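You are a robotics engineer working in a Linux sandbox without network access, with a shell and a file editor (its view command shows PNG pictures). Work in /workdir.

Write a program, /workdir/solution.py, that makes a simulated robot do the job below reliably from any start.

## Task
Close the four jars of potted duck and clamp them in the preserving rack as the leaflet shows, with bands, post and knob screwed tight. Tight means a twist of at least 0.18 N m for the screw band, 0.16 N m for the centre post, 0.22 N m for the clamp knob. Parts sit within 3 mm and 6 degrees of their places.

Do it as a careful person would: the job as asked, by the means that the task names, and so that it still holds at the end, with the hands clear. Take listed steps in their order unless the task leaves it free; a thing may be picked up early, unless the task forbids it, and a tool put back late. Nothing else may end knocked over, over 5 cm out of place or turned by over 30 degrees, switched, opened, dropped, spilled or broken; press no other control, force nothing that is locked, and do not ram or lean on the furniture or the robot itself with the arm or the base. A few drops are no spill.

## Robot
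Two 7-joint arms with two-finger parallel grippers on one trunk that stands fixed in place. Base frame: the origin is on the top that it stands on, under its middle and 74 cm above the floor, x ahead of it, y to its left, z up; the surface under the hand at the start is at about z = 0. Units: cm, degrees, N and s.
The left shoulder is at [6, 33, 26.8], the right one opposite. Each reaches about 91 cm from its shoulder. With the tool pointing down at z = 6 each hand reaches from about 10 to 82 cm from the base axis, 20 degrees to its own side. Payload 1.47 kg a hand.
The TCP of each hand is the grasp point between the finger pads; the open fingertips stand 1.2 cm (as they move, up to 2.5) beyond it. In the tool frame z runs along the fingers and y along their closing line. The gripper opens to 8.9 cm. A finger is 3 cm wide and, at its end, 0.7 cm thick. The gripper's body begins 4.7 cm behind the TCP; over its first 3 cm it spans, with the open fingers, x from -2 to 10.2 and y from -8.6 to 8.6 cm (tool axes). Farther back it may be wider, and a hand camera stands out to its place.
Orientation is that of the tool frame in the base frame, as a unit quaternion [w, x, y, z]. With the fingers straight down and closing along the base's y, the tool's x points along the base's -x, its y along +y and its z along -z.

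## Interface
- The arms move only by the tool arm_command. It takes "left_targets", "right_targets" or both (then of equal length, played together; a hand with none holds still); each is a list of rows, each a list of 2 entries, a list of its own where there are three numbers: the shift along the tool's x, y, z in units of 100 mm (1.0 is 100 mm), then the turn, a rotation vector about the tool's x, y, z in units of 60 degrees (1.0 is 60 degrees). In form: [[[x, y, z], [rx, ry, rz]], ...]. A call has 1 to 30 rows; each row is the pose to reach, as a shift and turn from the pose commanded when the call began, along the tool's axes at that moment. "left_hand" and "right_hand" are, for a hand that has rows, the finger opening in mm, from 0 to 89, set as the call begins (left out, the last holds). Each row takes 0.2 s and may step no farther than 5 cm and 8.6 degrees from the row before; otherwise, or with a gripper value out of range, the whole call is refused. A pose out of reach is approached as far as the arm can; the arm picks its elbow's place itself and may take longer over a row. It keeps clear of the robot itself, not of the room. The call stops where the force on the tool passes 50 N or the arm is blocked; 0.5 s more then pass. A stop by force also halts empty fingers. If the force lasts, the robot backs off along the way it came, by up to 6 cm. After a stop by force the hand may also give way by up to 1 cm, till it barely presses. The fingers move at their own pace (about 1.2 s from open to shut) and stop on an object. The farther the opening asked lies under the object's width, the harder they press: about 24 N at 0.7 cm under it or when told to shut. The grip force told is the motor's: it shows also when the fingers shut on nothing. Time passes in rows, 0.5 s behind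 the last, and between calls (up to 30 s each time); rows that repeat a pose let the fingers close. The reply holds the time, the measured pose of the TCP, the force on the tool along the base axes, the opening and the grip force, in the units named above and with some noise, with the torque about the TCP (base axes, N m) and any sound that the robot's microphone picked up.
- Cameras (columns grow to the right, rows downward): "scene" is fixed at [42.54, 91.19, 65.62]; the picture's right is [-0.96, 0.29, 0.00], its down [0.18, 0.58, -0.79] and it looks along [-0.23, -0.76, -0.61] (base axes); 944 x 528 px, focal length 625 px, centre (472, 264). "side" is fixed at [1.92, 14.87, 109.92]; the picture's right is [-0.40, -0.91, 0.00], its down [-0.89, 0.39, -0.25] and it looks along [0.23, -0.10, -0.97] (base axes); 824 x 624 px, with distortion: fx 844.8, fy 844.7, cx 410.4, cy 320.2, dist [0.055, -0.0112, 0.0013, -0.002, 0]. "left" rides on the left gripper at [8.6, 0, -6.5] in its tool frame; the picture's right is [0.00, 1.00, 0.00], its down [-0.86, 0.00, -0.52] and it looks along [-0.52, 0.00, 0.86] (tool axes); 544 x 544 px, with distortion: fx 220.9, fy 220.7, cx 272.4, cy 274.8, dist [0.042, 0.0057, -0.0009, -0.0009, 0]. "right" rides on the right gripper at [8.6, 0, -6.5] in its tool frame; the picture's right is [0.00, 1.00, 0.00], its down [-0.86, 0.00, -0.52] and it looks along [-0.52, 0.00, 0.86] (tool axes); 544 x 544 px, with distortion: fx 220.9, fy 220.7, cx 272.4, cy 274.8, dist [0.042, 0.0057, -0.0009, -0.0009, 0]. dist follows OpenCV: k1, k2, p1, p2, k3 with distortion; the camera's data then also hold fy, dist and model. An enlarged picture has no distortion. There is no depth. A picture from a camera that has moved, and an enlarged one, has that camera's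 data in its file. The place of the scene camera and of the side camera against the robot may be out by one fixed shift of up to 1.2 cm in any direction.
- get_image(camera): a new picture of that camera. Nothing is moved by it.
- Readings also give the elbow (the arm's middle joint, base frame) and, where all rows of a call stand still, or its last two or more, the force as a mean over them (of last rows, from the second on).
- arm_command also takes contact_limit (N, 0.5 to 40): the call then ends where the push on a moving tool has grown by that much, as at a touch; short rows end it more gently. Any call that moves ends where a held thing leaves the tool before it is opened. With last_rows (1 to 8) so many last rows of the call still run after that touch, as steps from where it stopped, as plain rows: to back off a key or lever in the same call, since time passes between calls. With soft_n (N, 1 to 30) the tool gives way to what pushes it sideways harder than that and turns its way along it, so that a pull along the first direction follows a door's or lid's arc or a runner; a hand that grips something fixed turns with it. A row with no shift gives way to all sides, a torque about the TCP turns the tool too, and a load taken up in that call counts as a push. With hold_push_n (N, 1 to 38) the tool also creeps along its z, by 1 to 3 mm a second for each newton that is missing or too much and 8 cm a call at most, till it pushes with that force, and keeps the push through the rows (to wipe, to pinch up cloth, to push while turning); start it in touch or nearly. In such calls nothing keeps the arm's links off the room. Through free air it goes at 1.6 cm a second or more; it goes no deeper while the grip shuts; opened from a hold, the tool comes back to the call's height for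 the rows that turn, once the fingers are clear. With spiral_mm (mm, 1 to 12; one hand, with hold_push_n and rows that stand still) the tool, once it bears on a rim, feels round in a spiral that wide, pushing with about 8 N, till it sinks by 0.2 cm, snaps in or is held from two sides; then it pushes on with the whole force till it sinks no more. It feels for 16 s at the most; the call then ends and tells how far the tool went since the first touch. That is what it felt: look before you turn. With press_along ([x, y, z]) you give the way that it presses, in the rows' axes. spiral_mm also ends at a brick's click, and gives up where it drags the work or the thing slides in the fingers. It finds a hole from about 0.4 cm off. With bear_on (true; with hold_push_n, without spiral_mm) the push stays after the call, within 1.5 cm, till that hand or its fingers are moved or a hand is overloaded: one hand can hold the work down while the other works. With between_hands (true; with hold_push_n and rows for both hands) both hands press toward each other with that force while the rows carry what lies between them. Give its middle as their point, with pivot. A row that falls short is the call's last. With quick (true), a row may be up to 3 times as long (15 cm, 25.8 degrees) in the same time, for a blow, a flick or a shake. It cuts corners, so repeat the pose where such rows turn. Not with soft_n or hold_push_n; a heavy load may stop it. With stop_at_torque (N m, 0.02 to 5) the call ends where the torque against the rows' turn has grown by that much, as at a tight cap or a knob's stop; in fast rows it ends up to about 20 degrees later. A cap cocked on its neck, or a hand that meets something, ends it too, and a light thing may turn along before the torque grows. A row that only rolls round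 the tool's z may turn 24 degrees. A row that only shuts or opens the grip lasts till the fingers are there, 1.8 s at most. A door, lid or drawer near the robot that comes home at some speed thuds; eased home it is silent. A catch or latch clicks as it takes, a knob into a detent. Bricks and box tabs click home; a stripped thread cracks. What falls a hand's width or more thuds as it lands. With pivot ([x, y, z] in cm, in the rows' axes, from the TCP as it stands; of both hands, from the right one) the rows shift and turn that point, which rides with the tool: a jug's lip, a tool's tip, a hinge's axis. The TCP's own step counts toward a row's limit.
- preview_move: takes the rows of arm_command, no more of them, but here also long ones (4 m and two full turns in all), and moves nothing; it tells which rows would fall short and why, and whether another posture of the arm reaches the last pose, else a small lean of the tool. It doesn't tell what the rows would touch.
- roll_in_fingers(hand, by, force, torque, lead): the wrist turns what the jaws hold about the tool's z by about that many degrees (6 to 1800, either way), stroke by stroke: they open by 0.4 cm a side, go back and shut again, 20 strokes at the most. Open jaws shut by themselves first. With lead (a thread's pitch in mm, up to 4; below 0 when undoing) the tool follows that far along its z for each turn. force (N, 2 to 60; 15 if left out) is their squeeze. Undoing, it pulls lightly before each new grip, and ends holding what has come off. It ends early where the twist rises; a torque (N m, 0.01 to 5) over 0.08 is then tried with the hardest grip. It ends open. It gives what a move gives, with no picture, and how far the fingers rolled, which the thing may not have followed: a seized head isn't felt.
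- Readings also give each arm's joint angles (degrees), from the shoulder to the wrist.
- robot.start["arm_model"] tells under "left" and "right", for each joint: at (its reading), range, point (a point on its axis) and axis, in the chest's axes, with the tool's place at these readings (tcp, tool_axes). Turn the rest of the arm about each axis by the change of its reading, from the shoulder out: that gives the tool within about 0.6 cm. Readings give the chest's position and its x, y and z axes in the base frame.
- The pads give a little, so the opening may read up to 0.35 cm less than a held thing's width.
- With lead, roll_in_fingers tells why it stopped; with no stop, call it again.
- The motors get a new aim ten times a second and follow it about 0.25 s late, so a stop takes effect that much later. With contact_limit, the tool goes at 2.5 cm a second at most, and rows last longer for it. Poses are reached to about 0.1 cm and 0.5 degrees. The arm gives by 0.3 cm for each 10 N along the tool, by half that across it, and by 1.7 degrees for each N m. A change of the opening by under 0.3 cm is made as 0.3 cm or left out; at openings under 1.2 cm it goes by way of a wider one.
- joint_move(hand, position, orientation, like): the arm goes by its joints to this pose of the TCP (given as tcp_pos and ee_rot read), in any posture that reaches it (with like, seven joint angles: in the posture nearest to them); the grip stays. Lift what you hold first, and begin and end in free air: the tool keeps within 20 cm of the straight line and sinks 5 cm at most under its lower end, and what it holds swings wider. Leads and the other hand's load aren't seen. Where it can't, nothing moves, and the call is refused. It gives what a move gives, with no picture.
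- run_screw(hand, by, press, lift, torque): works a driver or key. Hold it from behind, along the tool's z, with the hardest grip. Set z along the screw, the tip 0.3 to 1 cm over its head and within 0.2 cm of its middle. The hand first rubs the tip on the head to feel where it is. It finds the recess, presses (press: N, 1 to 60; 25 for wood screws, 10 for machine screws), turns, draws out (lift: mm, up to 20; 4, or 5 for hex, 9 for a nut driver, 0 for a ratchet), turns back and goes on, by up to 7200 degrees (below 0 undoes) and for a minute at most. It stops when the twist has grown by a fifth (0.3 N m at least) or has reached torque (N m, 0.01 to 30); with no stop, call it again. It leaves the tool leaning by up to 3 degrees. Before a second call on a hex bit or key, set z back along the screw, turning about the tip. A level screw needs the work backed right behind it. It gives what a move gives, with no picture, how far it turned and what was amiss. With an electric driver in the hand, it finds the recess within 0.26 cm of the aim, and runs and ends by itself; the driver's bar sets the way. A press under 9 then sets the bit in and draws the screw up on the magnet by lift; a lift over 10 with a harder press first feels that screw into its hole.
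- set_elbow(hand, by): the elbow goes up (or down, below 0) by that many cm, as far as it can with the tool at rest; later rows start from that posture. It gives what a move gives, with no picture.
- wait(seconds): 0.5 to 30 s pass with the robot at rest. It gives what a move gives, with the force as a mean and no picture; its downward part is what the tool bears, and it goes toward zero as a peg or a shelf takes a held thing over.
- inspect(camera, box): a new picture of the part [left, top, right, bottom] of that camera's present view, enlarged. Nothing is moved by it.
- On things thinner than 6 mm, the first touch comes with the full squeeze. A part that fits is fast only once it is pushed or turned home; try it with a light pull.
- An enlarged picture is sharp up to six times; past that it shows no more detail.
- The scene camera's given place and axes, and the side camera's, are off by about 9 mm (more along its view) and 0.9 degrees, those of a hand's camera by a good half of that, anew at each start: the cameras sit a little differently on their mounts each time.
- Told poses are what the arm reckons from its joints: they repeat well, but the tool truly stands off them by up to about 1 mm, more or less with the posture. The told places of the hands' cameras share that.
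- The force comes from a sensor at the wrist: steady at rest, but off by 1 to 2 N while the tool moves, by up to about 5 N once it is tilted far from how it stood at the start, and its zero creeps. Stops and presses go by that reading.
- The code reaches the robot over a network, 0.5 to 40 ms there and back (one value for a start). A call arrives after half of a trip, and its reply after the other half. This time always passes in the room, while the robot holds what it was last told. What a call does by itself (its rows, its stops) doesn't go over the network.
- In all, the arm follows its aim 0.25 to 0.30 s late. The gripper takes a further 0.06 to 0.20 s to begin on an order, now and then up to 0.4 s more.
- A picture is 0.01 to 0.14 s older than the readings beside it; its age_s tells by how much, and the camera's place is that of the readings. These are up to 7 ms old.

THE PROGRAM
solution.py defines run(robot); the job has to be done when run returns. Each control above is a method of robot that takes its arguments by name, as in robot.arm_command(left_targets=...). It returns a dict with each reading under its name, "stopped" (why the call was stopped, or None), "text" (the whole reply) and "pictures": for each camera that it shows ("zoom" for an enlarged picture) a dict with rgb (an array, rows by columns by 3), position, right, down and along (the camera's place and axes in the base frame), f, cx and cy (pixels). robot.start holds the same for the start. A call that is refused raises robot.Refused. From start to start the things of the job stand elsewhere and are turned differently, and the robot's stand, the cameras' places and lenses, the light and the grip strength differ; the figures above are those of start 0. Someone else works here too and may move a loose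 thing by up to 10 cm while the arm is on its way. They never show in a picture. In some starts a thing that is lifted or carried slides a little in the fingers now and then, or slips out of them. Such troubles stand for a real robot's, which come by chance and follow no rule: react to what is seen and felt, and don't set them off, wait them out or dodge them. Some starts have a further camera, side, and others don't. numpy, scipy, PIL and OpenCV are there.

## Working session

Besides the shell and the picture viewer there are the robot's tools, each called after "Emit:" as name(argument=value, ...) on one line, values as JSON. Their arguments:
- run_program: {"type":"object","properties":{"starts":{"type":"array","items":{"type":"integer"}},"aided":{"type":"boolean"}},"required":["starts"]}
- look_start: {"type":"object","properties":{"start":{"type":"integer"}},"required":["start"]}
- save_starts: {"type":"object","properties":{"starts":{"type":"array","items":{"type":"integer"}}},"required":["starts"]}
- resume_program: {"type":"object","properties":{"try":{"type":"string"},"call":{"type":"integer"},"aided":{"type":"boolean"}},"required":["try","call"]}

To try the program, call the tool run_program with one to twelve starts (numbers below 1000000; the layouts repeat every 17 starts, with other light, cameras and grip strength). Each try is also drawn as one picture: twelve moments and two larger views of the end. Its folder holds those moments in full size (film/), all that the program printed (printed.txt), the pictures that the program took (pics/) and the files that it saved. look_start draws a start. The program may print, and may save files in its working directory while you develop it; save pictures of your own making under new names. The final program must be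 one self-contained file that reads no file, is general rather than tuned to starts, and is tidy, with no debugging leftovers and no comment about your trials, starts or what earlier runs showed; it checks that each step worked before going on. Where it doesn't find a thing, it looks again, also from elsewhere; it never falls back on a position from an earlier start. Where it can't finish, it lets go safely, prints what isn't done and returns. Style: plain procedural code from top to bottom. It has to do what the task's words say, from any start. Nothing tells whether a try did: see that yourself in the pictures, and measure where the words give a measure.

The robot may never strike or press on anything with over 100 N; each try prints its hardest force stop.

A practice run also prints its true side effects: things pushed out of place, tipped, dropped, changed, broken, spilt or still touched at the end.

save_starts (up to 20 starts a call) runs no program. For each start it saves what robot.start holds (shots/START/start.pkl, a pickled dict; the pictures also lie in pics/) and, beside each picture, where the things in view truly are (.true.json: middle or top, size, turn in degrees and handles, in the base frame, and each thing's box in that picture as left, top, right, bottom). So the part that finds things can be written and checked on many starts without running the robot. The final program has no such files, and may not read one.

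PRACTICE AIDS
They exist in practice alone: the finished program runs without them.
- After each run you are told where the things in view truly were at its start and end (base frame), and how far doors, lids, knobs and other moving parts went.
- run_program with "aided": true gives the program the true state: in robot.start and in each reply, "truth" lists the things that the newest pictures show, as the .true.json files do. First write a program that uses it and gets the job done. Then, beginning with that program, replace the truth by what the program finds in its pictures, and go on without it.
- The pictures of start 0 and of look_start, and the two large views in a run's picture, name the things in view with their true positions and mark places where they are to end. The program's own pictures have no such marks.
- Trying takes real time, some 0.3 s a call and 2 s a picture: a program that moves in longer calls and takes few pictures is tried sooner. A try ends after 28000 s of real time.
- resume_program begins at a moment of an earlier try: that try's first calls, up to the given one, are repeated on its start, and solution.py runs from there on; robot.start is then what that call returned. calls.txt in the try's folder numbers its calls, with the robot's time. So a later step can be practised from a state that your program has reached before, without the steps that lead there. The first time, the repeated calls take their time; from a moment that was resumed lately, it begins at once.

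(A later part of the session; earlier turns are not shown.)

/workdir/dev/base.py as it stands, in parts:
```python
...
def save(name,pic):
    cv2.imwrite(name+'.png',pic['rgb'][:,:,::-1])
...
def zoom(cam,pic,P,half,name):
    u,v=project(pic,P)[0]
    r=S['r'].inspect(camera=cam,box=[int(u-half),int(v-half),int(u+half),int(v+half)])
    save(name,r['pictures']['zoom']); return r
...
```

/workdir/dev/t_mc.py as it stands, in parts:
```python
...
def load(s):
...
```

Emit:
resume_program(try="033_start150", call=795)

```text
start 150: the program ran to its end; ended at 1865 s after 129 calls; force stops 0; side effects: none; picture: runs/052_start150/film.png
truly, at the start (base frame, cm): preserving rack middle [35.4, 22.8, 1.0], turned 12.0 degrees; potted duck jar middle [30.1, 42.8, 4.5], turned -172.0 degrees; glass lid middle [22.2, 1.5, 1.3], turned -4.0 degrees; potted duck jar middle [21.4, 43.3, 4.2], turned -173.0 degrees; glass lid middle [16.8, -8.6, 0.7], turned 166.0 degrees; potted duck jar middle [43.1, 48.5, 4.5], turned -166.0 degrees; glass lid middle [25.8, -5.3, 1.6], turned 17.0 degrees; potted duck jar middle [34.0, 61.2, 4.5], turned -166.0 degrees; glass lid middle [13.0, -18.0, 0.7], turned -75.0 degrees; hold-down cross middle [43.8, -1.0, 1.8], turned -90.0 degrees; screw band middle [33.2, 4.0, 2.0], turned 90.0 degrees; screw band middle [50.2, -17.3, 2.0], turned -51.0 degrees; screw band middle [33.2, -11.6, 2.0], turned 90.0 degrees; screw band middle [33.2, -19.4, 2.0], turned 90.0 degrees; centre post middle [39.8, 58.0, 6.4], turned 90.0 degrees; clamp knob middle [42.1, -17.4, 2.0], turned 140.0 degrees
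truly, at the end (base frame, cm): preserving rack middle [35.3, 22.7, 1.0], turned 13.0 degrees; potted duck jar middle [32.1, 17.7, 4.2], turned 145.0 degrees; glass lid middle [32.0, 17.7, 7.9], turned -63.0 degrees; potted duck jar middle [40.3, 19.5, 4.2], turned 18.0 degrees; glass lid middle [30.1, 26.1, 7.9], turned 119.0 degrees; potted duck jar middle [30.2, 26.0, 4.2], turned 131.0 degrees; glass lid middle [38.6, 27.9, 7.9], turned 19.0 degrees; potted duck jar middle [38.6, 27.9, 4.2], turned -105.0 degrees; glass lid middle [40.3, 19.5, 7.9], turned 101.0 degrees; hold-down cross middle [35.3, 22.6, 9.7], turned -78.0 degrees; screw band middle [32.1, 17.7, 7.7], turned 28.0 degrees; screw band middle [38.6, 27.9, 7.7], turned -25.0 degrees; screw band middle [40.3, 19.5, 7.7], turned -36.0 degrees; screw band middle [30.2, 26.0, 7.7], turned -21.0 degrees; centre post middle [35.3, 22.7, 6.2], turned 16.0 degrees; clamp knob middle [35.3, 22.7, 11.6], turned 44.0 degrees
------------------------------------------------------------------------------------------------------------------------------------------------------------------------------------------------------------------------------------------------------------------------------------------------------------------------------------------------------------------------------------------------------------------------------------------------------------------------------------------------------------------------------------------------------------------------------------------------------------------------------------------------------------------------------------------------------------------------------------------------------------------------------------------------------------------------------------------------------------------------------------------------------------------------------------------------------------------------------------------------------------------------------------------------------------------------------------------------------------------------------------------------------------------------------------------------------------------------------------------------------------------------------------------------------------------------------------------------------------------------------------------------------------------------------------------------------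---------------------------------------------------------------------------------------------------------------------------------------------------------------------------------------------------------------------------------------------------------------------------------------------------------------------------------------------------------------------------------------------------------------------------------------------------------------------------------------------------------------------------------------------------------------------------------------------------------------------------------------------------------------------------------------------------------------------------------------------------------------------------------------------------------------------------------------------------------------------------------------------------------------------------------------------------------------------------------------------------------------------------------------------------------------------------------------------------------------------------------------------
```

```bash
cd /workdir && d=$(ls -d runs/* | tail -1); echo $d; grep -E "<<|>> (pick|draw)|Stopped|Not done" $d/printed.txt | cut -c1-90 | tr '\n' ';' | fold -w 220
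```

```text
runs/052_start150
[1523] << search ;[1523] >> draw_out knob [11.68 25.55  1.78] lean 89.6;[1569] << draw_out True;[1572] << search ;[1572] >> pick_up left knob [11.75 17.49  1.65] lean 90.1 pitch 115;[1607] << pick_up True;[1642] << pass_
over True;[1656] << lower_onto True;[1659] << set_on True;[1659] << install ;[1856] << twist_tight True;[1859] << gone_down True;[1859] << screw_home ;
```

Emit:
resume_program(try="051_start150", call=996, aided=true)

```text
start 150: the program ran to its end; ended at 2195 s after 127 calls; force stops 0; side effects: none; picture: runs/053_start150/film.png
truly, at the start (base frame, cm): preserving rack middle [35.4, 22.8, 1.0], turned 12.0 degrees; potted duck jar middle [30.1, 42.8, 4.5], turned -172.0 degrees; glass lid middle [22.2, 1.5, 1.3], turned -4.0 degrees; potted duck jar middle [21.4, 43.3, 4.2], turned -173.0 degrees; glass lid middle [16.8, -8.6, 0.7], turned 166.0 degrees; potted duck jar middle [43.1, 48.5, 4.5], turned -166.0 degrees; glass lid middle [25.8, -5.3, 1.6], turned 17.0 degrees; potted duck jar middle [34.0, 61.2, 4.5], turned -166.0 degrees; glass lid middle [13.0, -18.0, 0.7], turned -75.0 degrees; hold-down cross middle [43.8, -1.0, 1.8], turned -90.0 degrees; screw band middle [33.2, 4.0, 2.0], turned 90.0 degrees; screw band middle [50.2, -17.3, 2.0], turned -51.0 degrees; screw band middle [33.2, -11.6, 2.0], turned 90.0 degrees; screw band middle [33.2, -19.4, 2.0], turned 90.0 degrees; centre post middle [39.8, 58.0, 6.4], turned 90.0 degrees; clamp knob middle [42.1, -17.4, 2.0], turned 140.0 degrees
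truly, at the end (base frame, cm): preserving rack middle [35.3, 22.7, 1.0], turned 12.0 degrees; potted duck jar middle [32.0, 17.7, 4.2], turned 145.0 degrees; glass lid middle [32.0, 17.7, 7.9], turned -63.0 degrees; potted duck jar middle [40.3, 19.4, 4.2], turned 18.0 degrees; glass lid middle [30.2, 26.1, 7.9], turned 118.0 degrees; potted duck jar middle [30.2, 26.1, 4.2], turned 131.0 degrees; glass lid middle [38.7, 27.8, 7.9], turned 19.0 degrees; potted duck jar middle [38.7, 27.8, 4.2], turned -105.0 degrees; glass lid middle [40.3, 19.4, 7.9], turned 101.0 degrees; hold-down cross middle [35.3, 22.6, 9.7], turned -79.0 degrees; screw band middle [32.0, 17.7, 7.7], turned 28.0 degrees; screw band middle [38.7, 27.8, 7.7], turned -25.0 degrees; screw band middle [40.3, 19.4, 7.7], turned -37.0 degrees; screw band middle [30.2, 26.1, 7.7], turned -21.0 degrees; centre post middle [35.3, 22.7, 6.2], turned 15.0 degrees; clamp knob middle [35.3, 22.7, 11.6], turned -127.0 degrees
----------------------------------------------------------------------------------------------------------------------------------------------------------------------------------------------------------------------------------------------------------------------------------------------------------------------------------------------------------------------------------------------------------------------------------------------------------------------------------------------------------------------------------------------------------------------------------------------------------------------------------------------------------------------------------------------------------------------------------------------------------------------------------------------------------------------------------------------------------------------------------------------------------------------------------------------------------------------------------------------------------------------------------------------------------------------------------------------------------------------------------------------------------------------------------------------------------------------------------------------------------------------------------------------------------------------------------------------------------------------------------------------------------------------------------------------------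-----------------------------------------------------------------------------------------------------------------------------------------------------------------------------------------------------------------------------------------------------------------------------------------------------------------------------------------------------------------------------------------------------------------------------------------------------------------------------------------------------------------------------------------------------------------------------------------------------------------------------------------------------------------------------------------------------------------------------------------------------------------------------------------------------------------------------------------------------------------------------------------------------------------------------------------------------------------------------------------------------------------------------------------------------------------------------------------------------------------------------------------------
```

```bash
cd /workdir && cp dev/main_043.py solution.py; d=$(ls -d runs/* | tail -1); echo $d; grep -E "<<|>> (pick|draw)|Stopped|Not done" $d/printed.txt | cut -c1-90 | tr '\n' ';' | fold -w 220; echo; grep FINDS $d/printed.txt | head -5 | cut -c1-260
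```

```text
runs/053_start150
[1862] << search ;[1862] >> pick_up right knob [35.27 22.58 12.49] lean 179.5 pitch 180;[1919] << pick_up True;[1941] << pass_over True;[1963] << lower_onto True;[1966] << set_on True;[1966] << install ;[2186] << twist_t
ight True;[2189] << gone_down True;[2189] << screw_home ;
[1844] FINDS left knob ['[35.3  22.58 11.58] lean 178 0.70 TRUE off [0.   0.12 0.02] tilt 180 yaw -33.0']
[1862] FINDS left knob ['[35.26 22.59 11.44] lean 179 0.80 TRUE off [0.04 0.11 0.16] tilt 180 yaw -33.0']
```

```bash
cd /workdir && diff dev/main_043.py dev/main.py | grep -c '^[<>]'; awk 'length>120{print FILENAME": "FNR" too long"}' dev/main.py; python -m pyflakes dev/main.py 2>&1 | head; grep -n "open(\|pickle\|truth\|print(" dev/main.py; cp dev/main.py dev/main_054.py; cp dev/main.py solution.py; python -c "import solution" && wc -l solution.py; rm -rf __pycache__; sed -n '/^def install/,/^# ---/p' solution.py
```

```text
93
python3.13: No module named pyflakes
1487:            print(f"Not done: {PARTS[kind]['count'] - len(fitted)} x {kind} not in place.")
1489:            print(f"Not done: {sum(not thing['tight'] for thing in fitted)} x {kind} not screwed tight.")
1497:        print(f"Stopped: {trouble}.")
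1502 solution.py
def install(kind, seat, offset):
    """Fetches a part of a kind and sets it on a seat."""
    hand, fresh_starts = "left", 4
    for _ in range(14):
        if missing([kind]):
            search(hand, kind)
        goal = seat["pose"] @ offset
        resting = goal @ up(PARTS[kind]["rest"])
        for thing in known(kind):
            if kind != "cross" and norm((thing["pose"] - resting)[:3, 3]) < 0.45 and lean(thing["pose"]) < 5:
                thing["pose"], thing["fitted"] = resting, True
                return thing
        plans = [(*choose_hold(thing, goal), thing) for thing in next_parts(kind, goal)]
        _, plan, thing = min(plans, key=lambda each: each[0], default=(np.inf, None, None))
        if fresh_starts and (plan is None or on_its_side(thing) and len(thing["failures"]) > 3):
            fresh_starts -= 1
            if thing and not draw_out(thing):
                make_room(thing)
            forget(*known(kind))
            continue
        if plan is None:
            raise RuntimeError(f"no {kind} is to be seen within reach")
        hand, grip, joints = plan
        if pick_up(hand, thing, grip, joints) and steep(thing, grip):
            pass_over(hand)
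            hand = OTHER[hand] if rig["held"][OTHER[hand]] else hand
        done = rig["held"][hand] and not steep(*rig["held"][hand]) and set_on(hand, seat, offset)
        if rig["held"][hand]:
            put_down(hand)
        if seat["lost"]:
            find_rack_again()
        if done:
            return thing
        if thing["lost"]:
            forget(thing)
    raise RuntimeError(f"the {kind} could not be put in its place")


# ---------------------------------------------------------------- screwing
```

Emit:
run_program(starts=[185,186,187,188,189,190,191,192,193,194,195,196])

```text
start 185: the program ran to its end; ended at 1746 s after 827 calls; force stops 0; side effects: none; picture: runs/054_start185/film.png
truly, at the start (base frame, cm): preserving rack middle [34.2, 20.9, 1.0], turned -98.0 degrees; potted duck jar middle [28.3, 54.2, 4.5], turned -132.0 degrees; glass lid middle [18.6, 5.5, 0.7], turned -89.0 degrees; potted duck jar middle [21.0, 44.9, 4.1], turned -175.0 degrees; glass lid middle [25.9, -1.7, 1.6], turned 53.0 degrees; potted duck jar middle [46.3, 49.4, 4.2], turned 14.0 degrees; glass lid middle [8.3, -5.4, 0.7], turned 156.0 degrees; potted duck jar middle [44.4, 41.4, 4.5], turned 88.0 degrees; glass lid middle [15.9, -21.7, 0.7], turned 153.0 degrees; hold-down cross middle [44.0, -1.9, 1.8], turned -89.0 degrees; screw band middle [33.3, 2.9, 2.0], turned 91.0 degrees; screw band middle [33.5, -4.9, 2.0], turned 91.0 degrees; screw band middle [47.5, -23.6, 2.0], turned -20.0 degrees; screw band middle [33.7, -20.5, 2.0], turned 91.0 degrees; centre post middle [39.8, 58.0, 6.4], turned 90.0 degrees; clamp knob middle [40.9, -12.5, 2.0], turned -55.0 degrees
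truly, at the end (base frame, cm): preserving rack middle [34.2, 21.0, 1.0], turned -98.0 degrees; potted duck jar middle [39.2, 24.7, 4.2], turned 0.0 degrees; glass lid middle [30.6, 25.8, 7.9], turned -48.0 degrees; potted duck jar middle [37.8, 16.3, 4.2], turned 29.0 degrees; glass lid middle [39.2, 24.7, 7.9], turned 110.0 degrees; potted duck jar middle [29.4, 17.4, 4.2], turned -65.0 degrees; glass lid middle [37.8, 16.2, 7.9], turned 91.0 degrees; potted duck jar middle [30.7, 25.9, 4.2], turned -130.0 degrees; glass lid middle [29.4, 17.3, 7.9], turned 24.0 degrees; hold-down cross middle [34.3, 21.1, 9.7], turned 82.0 degrees; screw band middle [37.8, 16.3, 7.7], turned -144.0 degrees; screw band middle [29.4, 17.4, 7.7], turned 97.0 degrees; screw band middle [30.7, 25.9, 7.7], turned -31.0 degrees; screw band middle [39.2, 24.7, 7.7], turned -53.0 degrees; centre post middle [34.2, 21.0, 6.2], turned 26.0 degrees; clamp knob middle [34.2, 21.0, 11.6], turned -159.0 degrees

start 186: the program ran to its end; ended at 1844 s after 903 calls; force stops 0; side effects: none; picture: runs/054_start186/film.png
truly, at the start (base frame, cm): preserving rack middle [34.7, 20.7, 1.0], turned -91.0 degrees; potted duck jar middle [21.2, 55.4, 4.2], turned -132.0 degrees; glass lid middle [11.6, 4.9, 0.7], turned 125.0 degrees; potted duck jar middle [26.3, 40.7, 4.5], turned 2.0 degrees; glass lid middle [20.9, -11.9, 0.8], turned 123.0 degrees; potted duck jar middle [42.0, 49.3, 4.5], turned 125.0 degrees; glass lid middle [26.2, 3.1, 1.6], turned 38.0 degrees; potted duck jar middle [33.1, 41.6, 4.5], turned 176.0 degrees; glass lid middle [9.0, -19.6, 0.7], turned 2.0 degrees; hold-down cross middle [43.8, -1.0, 1.8], turned -90.0 degrees; screw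 band middle [44.3, -24.0, 1.7], turned -20.0 degrees; screw band middle [33.2, -3.8, 2.0], turned 90.0 degrees; screw band middle [33.2, -11.6, 2.0], turned 90.0 degrees; screw band middle [27.3, -23.4, 1.9], turned 48.0 degrees; centre post middle [39.8, 58.0, 6.4], turned 90.0 degrees; clamp knob middle [43.3, -12.0, 2.0], turned 132.0 degrees
truly, at the end (base frame, cm): preserving rack middle [34.7, 20.7, 1.0], turned -91.0 degrees; potted duck jar middle [30.6, 25.1, 4.2], turned 35.0 degrees; potted duck jar middle [38.9, 16.3, 4.2], turned -131.0 degrees; glass lid middle [30.6, 25.1, 7.9], turned 21.0 degrees; potted duck jar middle [39.1, 24.9, 4.2], turned 140.0 degrees; glass lid middle [39.1, 24.9, 7.9], turned 128.0 degrees; potted duck jar middle [30.4, 16.5, 4.2], turned 178.0 degrees; hold-down cross middle [34.7, 20.6, 9.7], turned -91.0 degrees; screw band middle [30.4, 16.5, 7.7], turned 98.0 degrees; screw band middle [30.6, 25.1, 7.7], turned -166.0 degrees; screw band middle [39.1, 24.9, 7.7], turned 71.0 degrees; screw band middle [38.9, 16.3, 7.7], turned -58.0 degrees; centre post middle [34.7, 20.7, 6.2], turned 80.0 degrees; clamp knob middle [34.7, 20.7, 11.6], turned 85.0 degrees; green napkin middle [34.0, -98.8, 1.5], its own corners [[36.9, -93.8, 0.1], [43.4, -99.9, 0.1], [34.3, -111.4, 0.1], [23.1, -91.9, 0.1]], 35% lying open; jar board middle [33.8, 49.0, 1.2], turned -90.0 degrees

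start 187: the program ran to its end; ended at 1758 s after 818 calls; force stops 0; side effects: none; picture: runs/054_start187/film.png
truly, at the start (base frame, cm): preserving rack middle [31.8, 17.0, 1.0], turned -80.0 degrees; potted duck jar middle [19.6, 44.8, 4.5], turned -24.0 degrees; glass lid middle [15.9, -2.9, 0.8], turned -113.0 degrees; potted duck jar middle [23.8, 35.9, 4.5], turned 32.0 degrees; glass lid middle [1.3, -19.5, 0.7], turned 138.0 degrees; potted duck jar middle [35.7, 37.2, 4.5], turned 81.0 degrees; glass lid middle [21.2, -16.6, 1.6], turned -90.0 degrees; potted duck jar middle [20.3, 53.6, 4.5], turned 46.0 degrees; glass lid middle [13.0, -14.0, 0.7], turned 157.0 degrees; hold-down cross middle [38.8, -6.0, 1.8], turned -90.0 degrees; screw band middle [28.2, -1.0, 2.0], turned 90.0 degrees; screw band middle [28.2, -8.8, 2.0], turned 90.0 degrees; screw band middle [28.9, -21.0, 2.0], turned -159.0 degrees; screw band middle [40.0, -29.0, 1.7], turned -127.0 degrees; centre post middle [35.4, 53.7, 6.4], turned 84.0 degrees; clamp knob middle [27.4, -29.3, 1.1], turned -120.0 degrees
truly, at the end (base frame, cm): preserving rack middle [31.8, 17.0, 1.0], turned -80.0 degrees; potted duck jar middle [36.8, 13.5, 4.2], turned -178.0 degrees; glass lid middle [26.9, 20.5, 7.9], turned 155.0 degrees; potted duck jar middle [28.4, 12.0, 4.2], turned -178.0 degrees; glass lid middle [36.8, 13.5, 7.9], turned -76.0 degrees; potted duck jar middle [35.4, 22.0, 4.2], turned 51.0 degrees; glass lid middle [35.4, 22.0, 7.9], turned 75.0 degrees; potted duck jar middle [26.9, 20.6, 4.2], turned -134.0 degrees; glass lid middle [28.3, 12.0, 7.9], turned -84.0 degrees; hold-down cross middle [31.8, 16.9, 9.7], turned 9.0 degrees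; screw band middle [28.4, 12.0, 7.7], turned 160.0 degrees; screw band middle [26.9, 20.6, 7.7], turned -124.0 degrees; screw band middle [35.4, 22.0, 7.7], turned -120.0 degrees; screw band middle [36.8, 13.5, 7.7], turned 90.0 degrees; centre post middle [31.8, 17.0, 6.2], turned -137.0 degrees; clamp knob middle [31.8, 17.0, 11.6], turned -2.0 degrees

start 188: the program ran to its end; ended at 1807 s after 874 calls; force stops 0; side effects: none; picture: runs/054_start188/film.png
truly, at the start (base frame, cm): preserving rack middle [35.6, 20.1, 1.0], turned -85.0 degrees; potted duck jar middle [30.6, 62.8, 4.1], turned 48.0 degrees; glass lid middle [17.2, -4.4, 0.7], turned -97.0 degrees; potted duck jar middle [23.3, 53.3, 4.5], turned -132.0 degrees; glass lid middle [31.6, -17.4, 1.6], turned -113.0 degrees; potted duck jar middle [22.1, 39.2, 4.5], turned -40.0 degrees; glass lid middle [14.0, 2.8, 0.7], turned -146.0 degrees; potted duck jar middle [30.7, 50.5, 4.5], turned 176.0 degrees; glass lid middle [6.6, -18.8, 0.7], turned 147.0 degrees; hold-down cross middle [44.3, -1.3, 1.8], turned -90.0 degrees; screw band middle [39.8, -24.0, 1.8], turned -152.0 degrees; screw band middle [33.7, -4.1, 2.0], turned 90.0 degrees; screw band middle [40.0, -13.8, 2.0], turned -93.0 degrees; screw band middle [50.3, -24.1, 1.6], turned 163.0 degrees; centre post middle [40.3, 55.7, 6.4], turned 82.0 degrees; clamp knob middle [48.0, -14.5, 2.0], turned 117.0 degrees
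truly, at the end (base frame, cm): preserving rack middle [35.6, 20.2, 1.0], turned -86.0 degrees; potted duck jar middle [31.1, 24.2, 4.2], turned -17.0 degrees; potted duck jar middle [31.7, 15.5, 4.2], turned 81.0 degrees; glass lid middle [39.7, 24.7, 7.9], turned -89.0 degrees; potted duck jar middle [40.3, 16.3, 4.2], turned -168.0 degrees; glass lid middle [31.2, 24.2, 7.9], turned -93.0 degrees; potted duck jar middle [39.7, 24.8, 4.2], turned -160.0 degrees; glass lid middle [40.3, 16.2, 7.9], turned -26.0 degrees; hold-down cross middle [35.7, 20.2, 9.7], turned -86.0 degrees; screw band middle [40.3, 16.3, 7.7], turned 61.0 degrees; screw band middle [39.7, 24.8, 7.7], turned 154.0 degrees; screw band middle [31.1, 24.2, 7.7], turned 121.0 degrees; screw band middle [31.7, 15.5, 7.7], turned 74.0 degrees; centre post middle [35.6, 20.2, 6.2], turned -120.0 degrees; clamp knob middle [35.6, 20.2, 11.6], turned -70.0 degrees; green napkin middle [34.0, -98.8, 1.5], its own corners [[36.9, -93.8, 0.1], [43.4, -99.9, 0.1], [34.3, -111.4, 0.1], [23.1, -91.9, 0.1]], 35% lying open

start 189: the program ran to its end; ended at 1769 s after 836 calls; force stops 0; side effects: none; picture: runs/054_start189/film.png
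truly, at the start (base frame, cm): preserving rack middle [34.3, 7.8, 1.0], turned -87.0 degrees; potted duck jar middle [23.0, 42.7, 4.5], turned -66.0 degrees; glass lid middle [13.5, -15.7, 0.7], turned -152.0 degrees; potted duck jar middle [37.1, 23.6, 4.5], turned -157.0 degrees; glass lid middle [26.2, -18.8, 1.6], turned -90.0 degrees; potted duck jar middle [41.1, 36.6, 4.5], turned -40.0 degrees; glass lid middle [31.4, -33.7, 1.6], turned 26.0 degrees; potted duck jar middle [20.6, 34.4, 4.2], turned -153.0 degrees; glass lid middle [17.3, -23.6, 0.7], turned 2.0 degrees; hold-down cross middle [43.8, -16.0, 1.8], turned -90.0 degrees; screw band middle [32.0, -8.7, 2.0], turned -71.0 degrees; screw band middle [33.2, -18.8, 2.0], turned 90.0 degrees; screw band middle [42.3, -28.8, 2.0], turned 37.0 degrees; screw band middle [40.9, -37.4, 2.0], turned -71.0 degrees; centre post middle [38.5, 44.0, 6.4], turned 93.0 degrees; clamp knob middle [49.8, -34.5, 2.0], turned -101.0 degrees
truly, at the end (base frame, cm): preserving rack middle [34.4, 7.9, 1.0], turned -88.0 degrees; potted duck jar middle [30.4, 3.4, 4.2], turned 47.0 degrees; glass lid middle [30.5, 3.4, 7.9], turned 135.0 degrees; potted duck jar middle [38.6, 12.4, 4.2], turned 22.0 degrees; glass lid middle [38.6, 12.3, 7.9], turned -146.0 degrees; potted duck jar middle [30.0, 12.0, 4.2], turned -108.0 degrees; glass lid middle [30.1, 12.0, 7.9], turned -177.0 degrees; potted duck jar middle [38.9, 3.8, 4.2], turned 76.0 degrees; glass lid middle [38.8, 3.8, 7.9], turned -174.0 degrees; hold-down cross middle [34.4, 7.8, 9.7], turned -178.0 degrees; screw band middle [38.9, 3.8, 7.7], turned -100.0 degrees; screw band middle [30.0, 12.0, 7.7], turned -132.0 degrees; screw band middle [38.6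, 12.4, 7.7], turned -69.0 degrees; screw band middle [30.4, 3.4, 7.7], turned -89.0 degrees; centre post middle [34.4, 7.9, 6.2], turned -31.0 degrees; clamp knob middle [34.4, 7.9, 11.6], turned 88.0 degrees

start 190: the program ran to its end; ended at 3891 s after 1711 calls; force stops 0; side effects: none; picture: runs/054_start190/film.png
truly, at the start (base frame, cm): preserving rack middle [39.5, 10.3, 1.0], turned -90.0 degrees; potted duck jar middle [23.8, 40.3, 4.5], turned -37.0 degrees; glass lid middle [26.2, -6.0, 1.6], turned -90.0 degrees; potted duck jar middle [34.3, 36.3, 4.5], turned -134.0 degrees; potted duck jar middle [45.6, 36.2, 4.1], turned 70.0 degrees; glass lid middle [23.2, -21.9, 1.6], turned 93.0 degrees; potted duck jar middle [41.7, 26.9, 4.5], turned -32.0 degrees; glass lid middle [8.9, -14.1, 0.7], turned -125.0 degrees; hold-down cross middle [43.8, -11.0, 1.8], turned -90.0 degrees; screw band middle [33.2, -6.0, 2.0], turned 90.0 degrees; screw band middle [30.6, -32.2, 2.0], turned 55.0 degrees; screw band middle [33.2, -21.6, 2.0], turned 90.0 degrees; screw band middle [40.9, -30.7, 2.0], turned 34.0 degrees; clamp knob middle [52.0, -30.1, 1.1], turned 62.0 degrees; potted duck leaflet middle [62.8, 12.0, 13.3], turned -90.0 degrees; lid board middle [36.8, -17.5, 0.5], turned -90.0 degrees
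truly, at the end (base frame, cm): preserving rack middle [39.5, 10.4, 1.0], turned -91.0 degrees; potted duck jar middle [35.1, 6.2, 4.3], turned -128.0 degrees; glass lid middle [26.2, -6.0, 1.6], turned -90.0 degrees; potted duck jar middle [35.2, 14.8, 4.3], turned 64.0 degrees; glass lid middle [15.6, -4.7, 0.7], turned 48.0 degrees; potted duck jar middle [59.2, 36.6, 2.6], turned 73.0 degrees; glass lid middle [23.2, -21.9, 1.6], turned 93.0 degrees; potted duck jar middle [43.8, 14.6, 4.3], turned 103.0 degrees; glass lid middle [8.9, -14.1, 0.7], turned -125.0 degrees; hold-down cross middle [43.8, -11.0, 1.8], turned -90.0 degrees; screw band middle [21.1, -10.2, 1.6], turned -14.0 degrees; screw band middle [30.6, -32.2, 2.0], turned 55.0 degrees; screw band middle [33.2, -21.6, 2.0], turned 90.0 degrees; screw band middle [20.9, -30.8, 1.6], turned -57.0 degrees; centre post middle [39.5, 10.4, 6.2], turned 66.0 degrees; clamp knob middle [52.0, -30.1, 1.1], turned 62.0 degrees
Stopped: the jar could not be put in its place.
Not done: 1 x jar not in place.
Not done: 4 x lid not in place.
Not done: 4 x band not in place.
Not done: 1 x cross not in place.
Not done: 1 x knob not in place.

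start 191: the program ran to its end; ended at 1678 s after 797 calls; force stops 0; side effects: none; picture: runs/054_start191/film.png
truly, at the start (base frame, cm): preserving rack middle [35.2, 15.9, 1.0], turned -97.0 degrees; potted duck jar middle [32.0, 43.9, 4.5], turned -101.0 degrees; glass lid middle [26.2, -1.0, 1.6], turned -90.0 degrees; potted duck jar middle [32.8, 58.4, 4.1], turned -108.0 degrees; glass lid middle [24.1, -11.6, 1.6], turned -137.0 degrees; potted duck jar middle [29.7, 34.9, 4.5], turned 2.0 degrees; glass lid middle [18.7, -0.7, 0.7], turned 10.0 degrees; potted duck jar middle [41.4, 32.0, 4.5], turned -128.0 degrees; glass lid middle [14.9, -21.4, 0.7], turned -144.0 degrees; hold-down cross middle [43.8, -6.0, 1.8], turned -90.0 degrees; screw band middle [48.8, -24.2, 2.0], turned 58.0 degrees; screw band middle [33.2, -8.8, 2.0], turned 90.0 degrees; screw band middle [33.2, -16.6, 2.0], turned 90.0 degrees; screw band middle [31.3, -28.8, 1.8], turned -154.0 degrees; centre post middle [39.8, 53.0, 6.4], turned 90.0 degrees; clamp knob middle [43.9, -16.5, 2.0], turned 153.0 degrees
truly, at the end (base frame, cm): preserving rack middle [35.2, 16.0, 1.0], turned -97.0 degrees; potted duck jar middle [30.3, 12.2, 4.2], turned -63.0 degrees; glass lid middle [31.5, 20.8, 7.9], turned 130.0 degrees; potted duck jar middle [31.5, 20.8, 4.2], turned -37.0 degrees; glass lid middle [40.0, 19.6, 7.9], turned 98.0 degrees; potted duck jar middle [38.9, 11.2, 4.2], turned -122.0 degrees; glass lid middle [30.3, 12.1, 7.9], turned 98.0 degrees; potted duck jar middle [40.0, 19.6, 4.2], turned 93.0 degrees; glass lid middle [38.9, 11.2, 7.9], turned 47.0 degrees; hold-down cross middle [35.2, 15.9, 9.7], turned -7.0 degrees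; screw band middle [40.0, 19.6, 7.7], turned 169.0 degrees; screw band middle [30.3, 12.2, 7.7], turned -52.0 degrees; screw band middle [31.5, 20.8, 7.7], turned -101.0 degrees; screw band middle [38.9, 11.2, 7.7], turned -100.0 degrees; centre post middle [35.2, 16.0, 6.2], turned 28.0 degrees; clamp knob middle [35.2, 16.0, 11.6], turned -36.0 degrees

start 192: the program ran to its end; ended at 1822 s after 846 calls; force stops 0; side effects: none; picture: runs/054_start192/film.png
truly, at the start (base frame, cm): preserving rack middle [36.5, 22.2, 1.0], turned -83.0 degrees; potted duck jar middle [39.5, 51.0, 4.5], turned -167.0 degrees; glass lid middle [16.7, -5.5, 0.7], turned -43.0 degrees; potted duck jar middle [28.4, 46.6, 4.5], turned 160.0 degrees; glass lid middle [26.3, -12.1, 1.6], turned -171.0 degrees; potted duck jar middle [28.7, 60.0, 4.5], turned -179.0 degrees; glass lid middle [6.4, -13.7, 0.7], turned 103.0 degrees; potted duck jar middle [37.5, 40.5, 4.5], turned -130.0 degrees; glass lid middle [10.8, 5.1, 0.7], turned 127.0 degrees; hold-down cross middle [43.8, -1.0, 1.8], turned -90.0 degrees; screw band middle [32.6, 5.9, 2.0], turned -95.0 degrees; screw band middle [51.8, -12.4, 1.7], turned 67.0 degrees; screw band middle [33.2, -11.6, 2.0], turned 90.0 degrees; screw band middle [46.4, -22.7, 2.0], turned -103.0 degrees; centre post middle [39.8, 58.0, 6.4], turned 90.0 degrees; clamp knob middle [35.9, -20.2, 2.0], turned 154.0 degrees
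truly, at the end (base frame, cm): preserving rack middle [36.5, 22.2, 1.0], turned -83.0 degrees; potted duck jar middle [40.3, 27.0, 4.2], turned -23.0 degrees; glass lid middle [31.7, 26.0, 7.9], turned 130.0 degrees; potted duck jar middle [41.3, 18.5, 4.2], turned 65.0 degrees; glass lid middle [40.2, 26.9, 7.9], turned 148.0 degrees; potted duck jar middle [32.7, 17.4, 4.2], turned 164.0 degrees; glass lid middle [41.3, 18.5, 7.9], turned -141.0 degrees; potted duck jar middle [31.7, 26.0, 4.2], turned 119.0 degrees; glass lid middle [32.8, 17.4, 7.9], turned 61.0 degrees; hold-down cross middle [36.5, 22.1, 9.7], turned 95.0 degrees; screw band middle [32.7, 17.4, 7.7], turned 164.0 degrees; screw band middle [41.3, 18.5, 7.7], turned -20.0 degrees; screw band middle [40.3, 27.0, 7.7], turned 79.0 degrees; screw band middle [31.7, 26.0, 7.7], turned 39.0 degrees; centre post middle [36.5, 22.2, 6.2], turned -66.0 degrees; clamp knob middle [36.5, 22.2, 11.6], turned -13.0 degrees

start 193: the program ran to its end; ended at 1750 s after 829 calls; force stops 0; side effects: none; picture: runs/054_start193/film.png
truly, at the start (base frame, cm): preserving rack middle [33.8, 10.2, 1.0], turned -85.0 degrees; potted duck jar middle [26.0, 48.7, 4.5], turned 31.0 degrees; glass lid middle [21.9, -5.8, 1.2], turned -82.0 degrees; potted duck jar middle [25.1, 30.3, 4.5], turned 94.0 degrees; glass lid middle [25.8, -22.8, 1.6], turned -155.0 degrees; potted duck jar middle [46.5, 28.0, 4.2], turned -165.0 degrees; glass lid middle [8.3, -16.9, 0.7], turned 79.0 degrees; potted duck jar middle [34.4, 27.8, 4.5], turned 142.0 degrees; glass lid middle [15.9, -24.8, 0.7], turned -35.0 degrees; hold-down cross middle [43.8, -11.0, 1.8], turned -90.0 degrees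; screw band middle [33.2, -6.0, 2.0], turned 90.0 degrees; screw band middle [33.2, -13.8, 2.0], turned 90.0 degrees; screw band middle [48.6, -33.4, 1.7], turned -5.0 degrees; screw band middle [33.2, -29.4, 2.0], turned 90.0 degrees; centre post middle [39.8, 48.0, 6.4], turned 90.0 degrees; clamp knob middle [40.5, -29.1, 2.0], turned 118.0 degrees
truly, at the end (base frame, cm): preserving rack middle [33.7, 10.2, 1.0], turned -85.0 degrees; potted duck jar middle [29.7, 5.6, 4.2], turned 143.0 degrees; glass lid middle [29.1, 14.2, 7.9], turned 152.0 degrees; potted duck jar middle [38.3, 6.4, 4.2], turned 11.0 degrees; glass lid middle [37.7, 14.9, 7.9], turned -73.0 degrees; potted duck jar middle [37.7, 14.9, 4.2], turned -128.0 degrees; glass lid middle [29.6, 5.5, 7.9], turned -110.0 degrees; potted duck jar middle [29.1, 14.2, 4.2], turned -164.0 degrees; glass lid middle [38.3, 6.4, 7.9], turned -118.0 degrees; hold-down cross middle [33.7, 10.3, 9.7], turned -176.0 degrees; screw band middle [29.1, 14.2, 7.7], turned 80.0 degrees; screw band middle [29.7, 5.6, 7.7], turned -27.0 degrees; screw band middle [38.3, 6.4, 7.7], turned -144.0 degrees; screw band middle [37.7, 14.9, 7.7], turned 2.0 degrees; centre post middle [33.7, 10.2, 6.2], turned -22.0 degrees; clamp knob middle [33.7, 10.2, 11.6], turned -27.0 degrees

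start 194: the program ran to its end; ended at 1773 s after 850 calls; force stops 0; side effects: none; picture: runs/054_start194/film.png
truly, at the start (base frame, cm): preserving rack middle [40.2, 23.7, 1.0], turned -178.0 degrees; potted duck jar middle [29.0, 63.2, 4.2], turned 62.0 degrees; glass lid middle [25.8, -4.0, 1.6], turned 39.0 degrees; potted duck jar middle [28.7, 49.3, 4.5], turned 16.0 degrees; glass lid middle [8.4, -16.3, 0.7], turned -138.0 degrees; potted duck jar middle [38.8, 51.0, 4.5], turned -70.0 degrees; glass lid middle [11.4, 0.9, 0.7], turned 14.0 degrees; potted duck jar middle [36.2, 40.6, 4.5], turned 58.0 degrees; glass lid middle [25.9, -15.5, 1.6], turned 129.0 degrees; hold-down cross middle [43.8, -1.0, 1.8], turned -90.0 degrees; screw band middle [33.2, 4.0, 2.0], turned 90.0 degrees; screw band middle [33.2, -3.8, 2.0], turned 90.0 degrees; screw band middle [33.2, -11.6, 2.0], turned 90.0 degrees; screw band middle [50.0, -20.5, 2.0], turned 90.0 degrees; centre post middle [39.8, 58.0, 6.4], turned 90.0 degrees; clamp knob middle [42.1, -12.0, 2.0], turned 134.0 degrees
truly, at the end (base frame, cm): preserving rack middle [40.2, 23.7, 1.0], turned -178.0 degrees; potted duck jar middle [35.9, 27.9, 4.2], turned 172.0 degrees; glass lid middle [44.4, 28.0, 7.9], turned -30.0 degrees; potted duck jar middle [36.1, 19.3, 4.2], turned -97.0 degrees; glass lid middle [44.6, 19.6, 7.9], turned 77.0 degrees; potted duck jar middle [44.6, 19.6, 4.2], turned 10.0 degrees; glass lid middle [36.1, 19.3, 7.9], turned 141.0 degrees; potted duck jar middle [44.5, 28.1, 4.2], turned 66.0 degrees; glass lid middle [35.9, 27.8, 7.9], turned 118.0 degrees; hold-down cross middle [40.3, 23.7, 9.7], turned -179.0 degrees; screw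 band middle [44.6, 19.6, 7.7], turned 59.0 degrees; screw band middle [36.1, 19.3, 7.7], turned -103.0 degrees; screw band middle [44.5, 28.1, 7.7], turned -135.0 degrees; screw band middle [35.9, 27.9, 7.7], turned 149.0 degrees; centre post middle [40.2, 23.7, 6.2], turned 51.0 degrees; clamp knob middle [40.2, 23.7, 11.6], turned -24.0 degrees

start 195: the program ran to its end; ended at 1772 s after 836 calls; force stops 0; side effects: none; picture: runs/054_start195/film.png
truly, at the start (base frame, cm): preserving rack middle [33.6, 10.7, 1.0], turned -91.0 degrees; potted duck jar middle [24.8, 39.5, 4.5], turned -159.0 degrees; glass lid middle [26.2, -6.0, 1.6], turned -90.0 degrees; potted duck jar middle [26.6, 27.9, 4.5], turned 97.0 degrees; glass lid middle [23.3, -13.1, 1.6], turned 147.0 degrees; potted duck jar middle [42.9, 40.6, 4.5], turned -64.0 degrees; glass lid middle [11.9, -15.2, 0.7], turned -120.0 degrees; potted duck jar middle [40.7, 28.1, 4.5], turned -8.0 degrees; glass lid middle [13.9, -4.8, 0.7], turned 172.0 degrees; hold-down cross middle [43.8, -11.0, 1.8], turned -90.0 degrees; screw band middle [33.2, -6.0, 2.0], turned 90.0 degrees; screw band middle [33.2, -13.8, 2.0], turned 90.0 degrees; screw band middle [33.2, -21.6, 2.0], turned 90.0 degrees; screw band middle [33.2, -29.4, 2.0], turned 90.0 degrees; centre post middle [39.8, 48.0, 6.4], turned 90.0 degrees; clamp knob middle [39.5, -31.7, 2.0], turned 177.0 degrees
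truly, at the end (base frame, cm): preserving rack middle [33.6, 10.8, 1.0], turned -91.0 degrees; potted duck jar middle [37.7, 6.5, 4.2], turned 54.0 degrees; glass lid middle [38.2, 15.1, 7.9], turned 14.0 degrees; potted duck jar middle [38.1, 15.0, 4.2], turned 81.0 degrees; glass lid middle [29.5, 15.3, 7.9], turned -77.0 degrees; potted duck jar middle [29.1, 6.6, 4.2], turned 103.0 degrees; glass lid middle [37.7, 6.5, 7.9], turned 178.0 degrees; potted duck jar middle [29.5, 15.2, 4.2], turned -83.0 degrees; glass lid middle [29.2, 6.7, 7.9], turned 128.0 degrees; hold-down cross middle [33.5, 10.8, 9.7], turned 87.0 degrees; screw band middle [29.1, 6.7, 7.7], turned 147.0 degrees; screw band middle [37.7, 6.5, 7.7], turned 41.0 degrees; screw band middle [38.1, 15.0, 7.7], turned 39.0 degrees; screw band middle [29.5, 15.2, 7.7], turned 56.0 degrees; centre post middle [33.6, 10.8, 6.2], turned 31.0 degrees; clamp knob middle [33.6, 10.8, 11.6], turned 101.0 degrees

start 196: the program ran to its end; ended at 1679 s after 820 calls; force stops 0; side effects: none; picture: runs/054_start196/film.png
truly, at the start (base frame, cm): preserving rack middle [36.7, 6.4, 1.0], turned -92.0 degrees; potted duck jar middle [21.2, 35.4, 4.2], turned 10.0 degrees; glass lid middle [22.3, -20.1, 1.4], turned 108.0 degrees; potted duck jar middle [31.6, 32.6, 4.5], turned 5.0 degrees; glass lid middle [15.3, -9.7, 0.7], turned -18.0 degrees; potted duck jar middle [42.4, 34.4, 4.5], turned -32.0 degrees; glass lid middle [26.2, -26.6, 1.6], turned -90.0 degrees; potted duck jar middle [43.7, 25.6, 4.5], turned -117.0 degrees; glass lid middle [22.1, -35.2, 1.3], turned 171.0 degrees; hold-down cross middle [43.8, -16.0, 1.8], turned -90.0 degrees; screw band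 middle [33.2, -11.0, 2.0], turned 90.0 degrees; screw band middle [33.2, -18.8, 2.0], turned 90.0 degrees; screw band middle [33.2, -26.6, 2.0], turned 90.0 degrees; screw band middle [33.2, -34.4, 2.0], turned 90.0 degrees; centre post middle [39.8, 43.0, 6.4], turned 90.0 degrees; clamp knob middle [43.3, -35.5, 2.0], turned 161.0 degrees
truly, at the end (base frame, cm): preserving rack middle [36.8, 6.4, 1.0], turned -92.0 degrees; potted duck jar middle [41.0, 1.9, 4.2], turned -138.0 degrees; glass lid middle [32.4, 2.2, 7.9], turned -27.0 degrees; potted duck jar middle [32.4, 2.2, 4.2], turned -101.0 degrees; glass lid middle [41.3, 10.6, 7.9], turned 162.0 degrees; potted duck jar middle [32.7, 10.8, 4.2], turned 118.0 degrees; glass lid middle [32.6, 10.8, 7.9], turned -166.0 degrees; potted duck jar middle [41.3, 10.5, 4.2], turned 94.0 degrees; glass lid middle [40.9, 1.8, 7.9], turned 22.0 degrees; hold-down cross middle [36.8, 6.3, 9.7], turned 87.0 degrees; screw band middle [32.7, 10.8, 7.7], turned -65.0 degrees; screw band middle [32.4, 2.2, 7.7], turned -81.0 degrees; screw band middle [41.3, 10.5, 7.7], turned 14.0 degrees; screw band middle [41.0, 1.9, 7.7], turned 163.0 degrees; centre post middle [36.8, 6.4, 6.2], turned -89.0 degrees; clamp knob middle [36.8, 6.4, 11.6], turned 99.0 degrees
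```

```bash
cd /workdir && python - <<'E'
from PIL import Image
import glob
fs=sorted(glob.glob('runs/054_start190/film/*')); print([f.split('/')[-1] for f in fs])
W=Image.new('RGB',(1280,800))
for k,i in enumerate((2,3,6,11)):
    W.paste(Image.open(fs[i]),(640*(k%2),400*(k//2)))
W.save('v/f190.png')
W=Image.new('RGB',(1200,500))
for k,s in enumerate((186,188)):
    fs=sorted(glob.glob(f'runs/054_start{s}/film/*')); im=Image.open(fs[-1])
    W.paste(im.crop((230,110,410,260)).resize((600,500),Image.LANCZOS),(600*k,0))
W.save('v/l186.png')
E
```

```text
['00_0s.png', '01_50s.png', '02_128s.png', '03_209s.png', '04_451s.png', '05_928s.png', '06_1189s.png', '07_1676s.png', '08_2085s.png', '09_2576s.png', '10_3550s.png', '11_3891s.png']
```

View /workdir/v/f190.png

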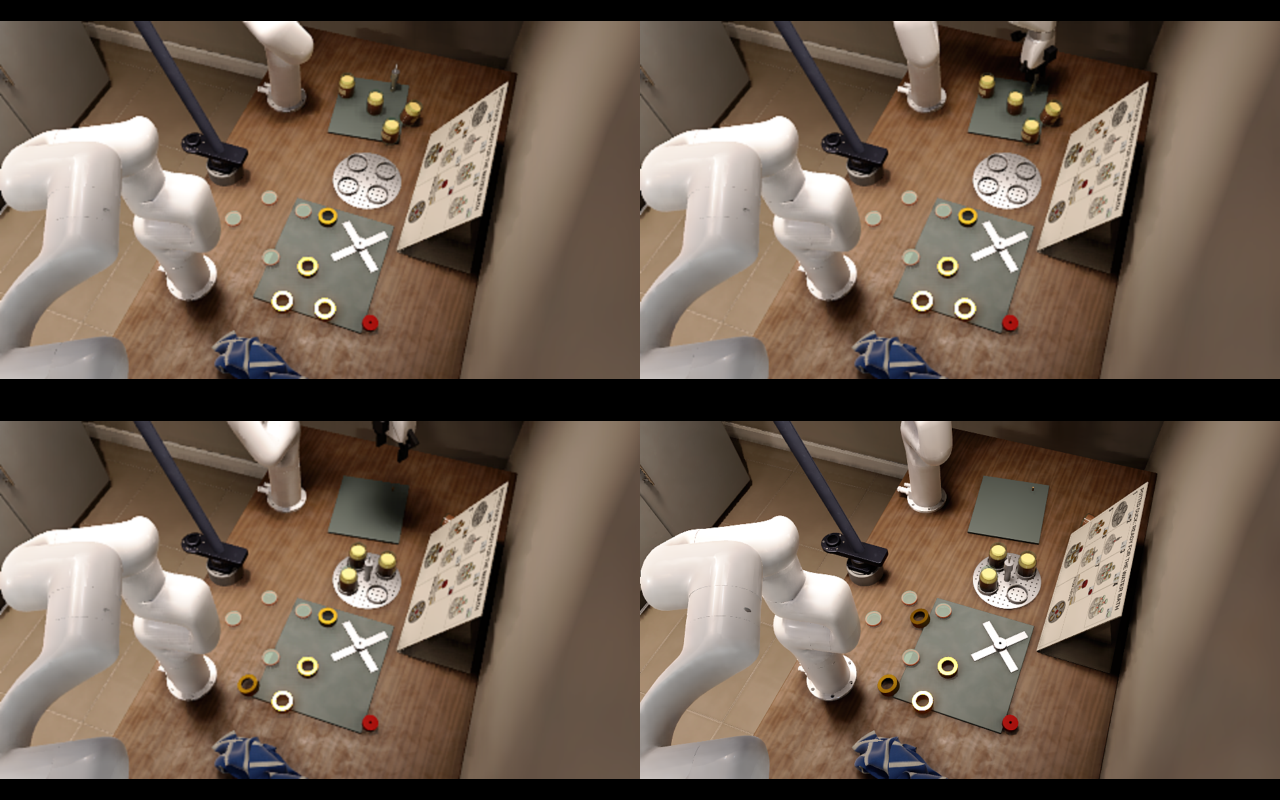

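View /workdir/v/l186.png

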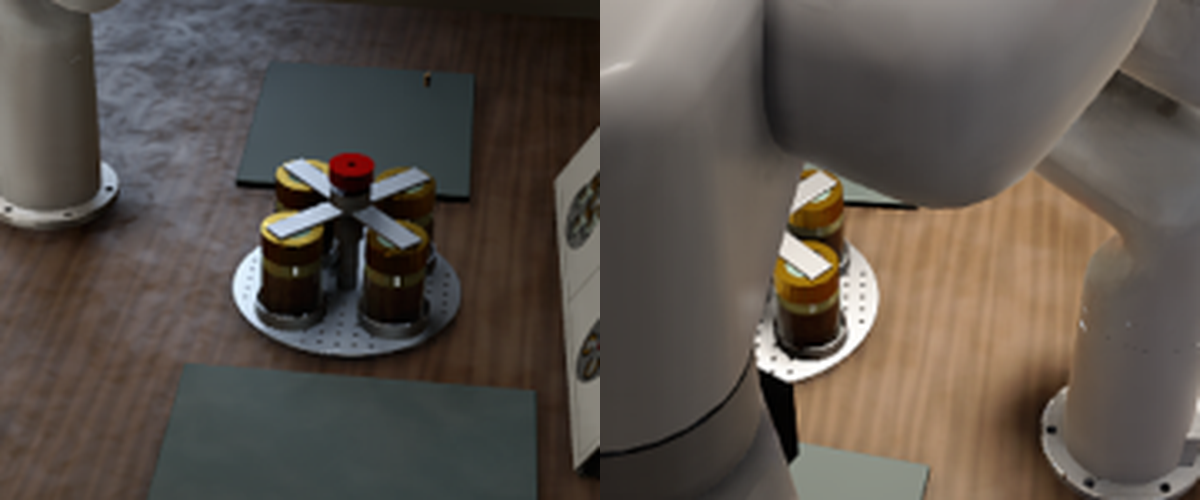

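```bash
cd /workdir && awk '$2>=330 && $2<=800' runs/054_start190/calls.txt | awk '{k=substr($4,1,3); if(k==p){n++} else {if(p!="")printf "%s@%d:%s%d ", f, t, p, n; p=k;n=1;f=$1;t=$2}} END{print ""}' | fold -w 220; python - <<'E'
from PIL import Image
import glob,json,os
import numpy as np
W=Image.new('RGB',(1280,640))
for k,(s,c) in enumerate(((186,[(30.6,25.1),(38.9,16.3),(39.1,24.9),(30.4,16.5)]),(188,[(31.1,24.2),(31.7,15.5),(40.3,16.3),(39.7,24.8)]))):
    fs=sorted(glob.glob(f'runs/054_start{s}/pics/*zoom.json'),key=lambda f:int(os.path.basename(f).split('_')[0]))
    for j,xy in enumerate(c):
        best=None
        for f in fs[-45:]:
            d=json.load(open(f)); im=Image.open(f[:-4]+'png'); r=np.array([*xy,8.5])-d['position']; z=r@d['along']
            u=np.array([r@d['right'],r@d['down']])/z*d['f']+(d['cx'],d['cy'])
            if z>0 and np.abs(u-np.array(im.size)/2).max()<im.size[0]*0.15: best=f
        if best: W.paste(Image.open(best[:-4]+'png').resize((320,320)),(320*j,320*k))
W.save('v/l186.png')
E
```

```text
171@347:rol1 172@348:arm6 178@356:ins1 179@362:joi1 180@363:arm1 181@366:joi1 182@367:arm1 183@367:ins1 184@372:arm1 185@372:ins1 186@373:arm5 191@383:ins1 192@384:joi2 194@388:ins2 196@396:arm1 197@396:ins1 198@397:arm5
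 203@406:ins1 204@412:joi1 205@413:arm1 206@416:joi1 207@417:arm1 208@417:ins1 209@423:arm1 210@423:ins1 211@425:arm2 213@426:ins10 223@455:joi2 225@457:ins14 239@498:joi2 241@501:arm1 242@501:ins1 243@506:arm1 244@506:i
ns1 245@508:arm7 252@519:ins7 259@544:joi2 261@547:arm1 262@547:ins1 263@552:arm1 264@552:ins1 265@554:arm5 270@563:ins1 271@565:joi2 273@568:ins2 275@576:arm1 276@576:ins1 277@577:arm5 282@586:ins1 283@590:joi1 284@591:
arm1 285@595:joi1 286@596:arm1 287@596:ins1 288@601:arm1 289@601:ins1 290@602:arm5 295@611:ins1 296@613:joi2 298@616:ins2 300@624:arm1 301@624:ins1 302@626:arm5 307@635:ins1 308@639:arm2 310@640:ins10 320@664:joi2 322@66
6:ins12 334@700:joi2 336@702:ins6 342@729:joi3 345@734:ins14 359@772:joi1 
```

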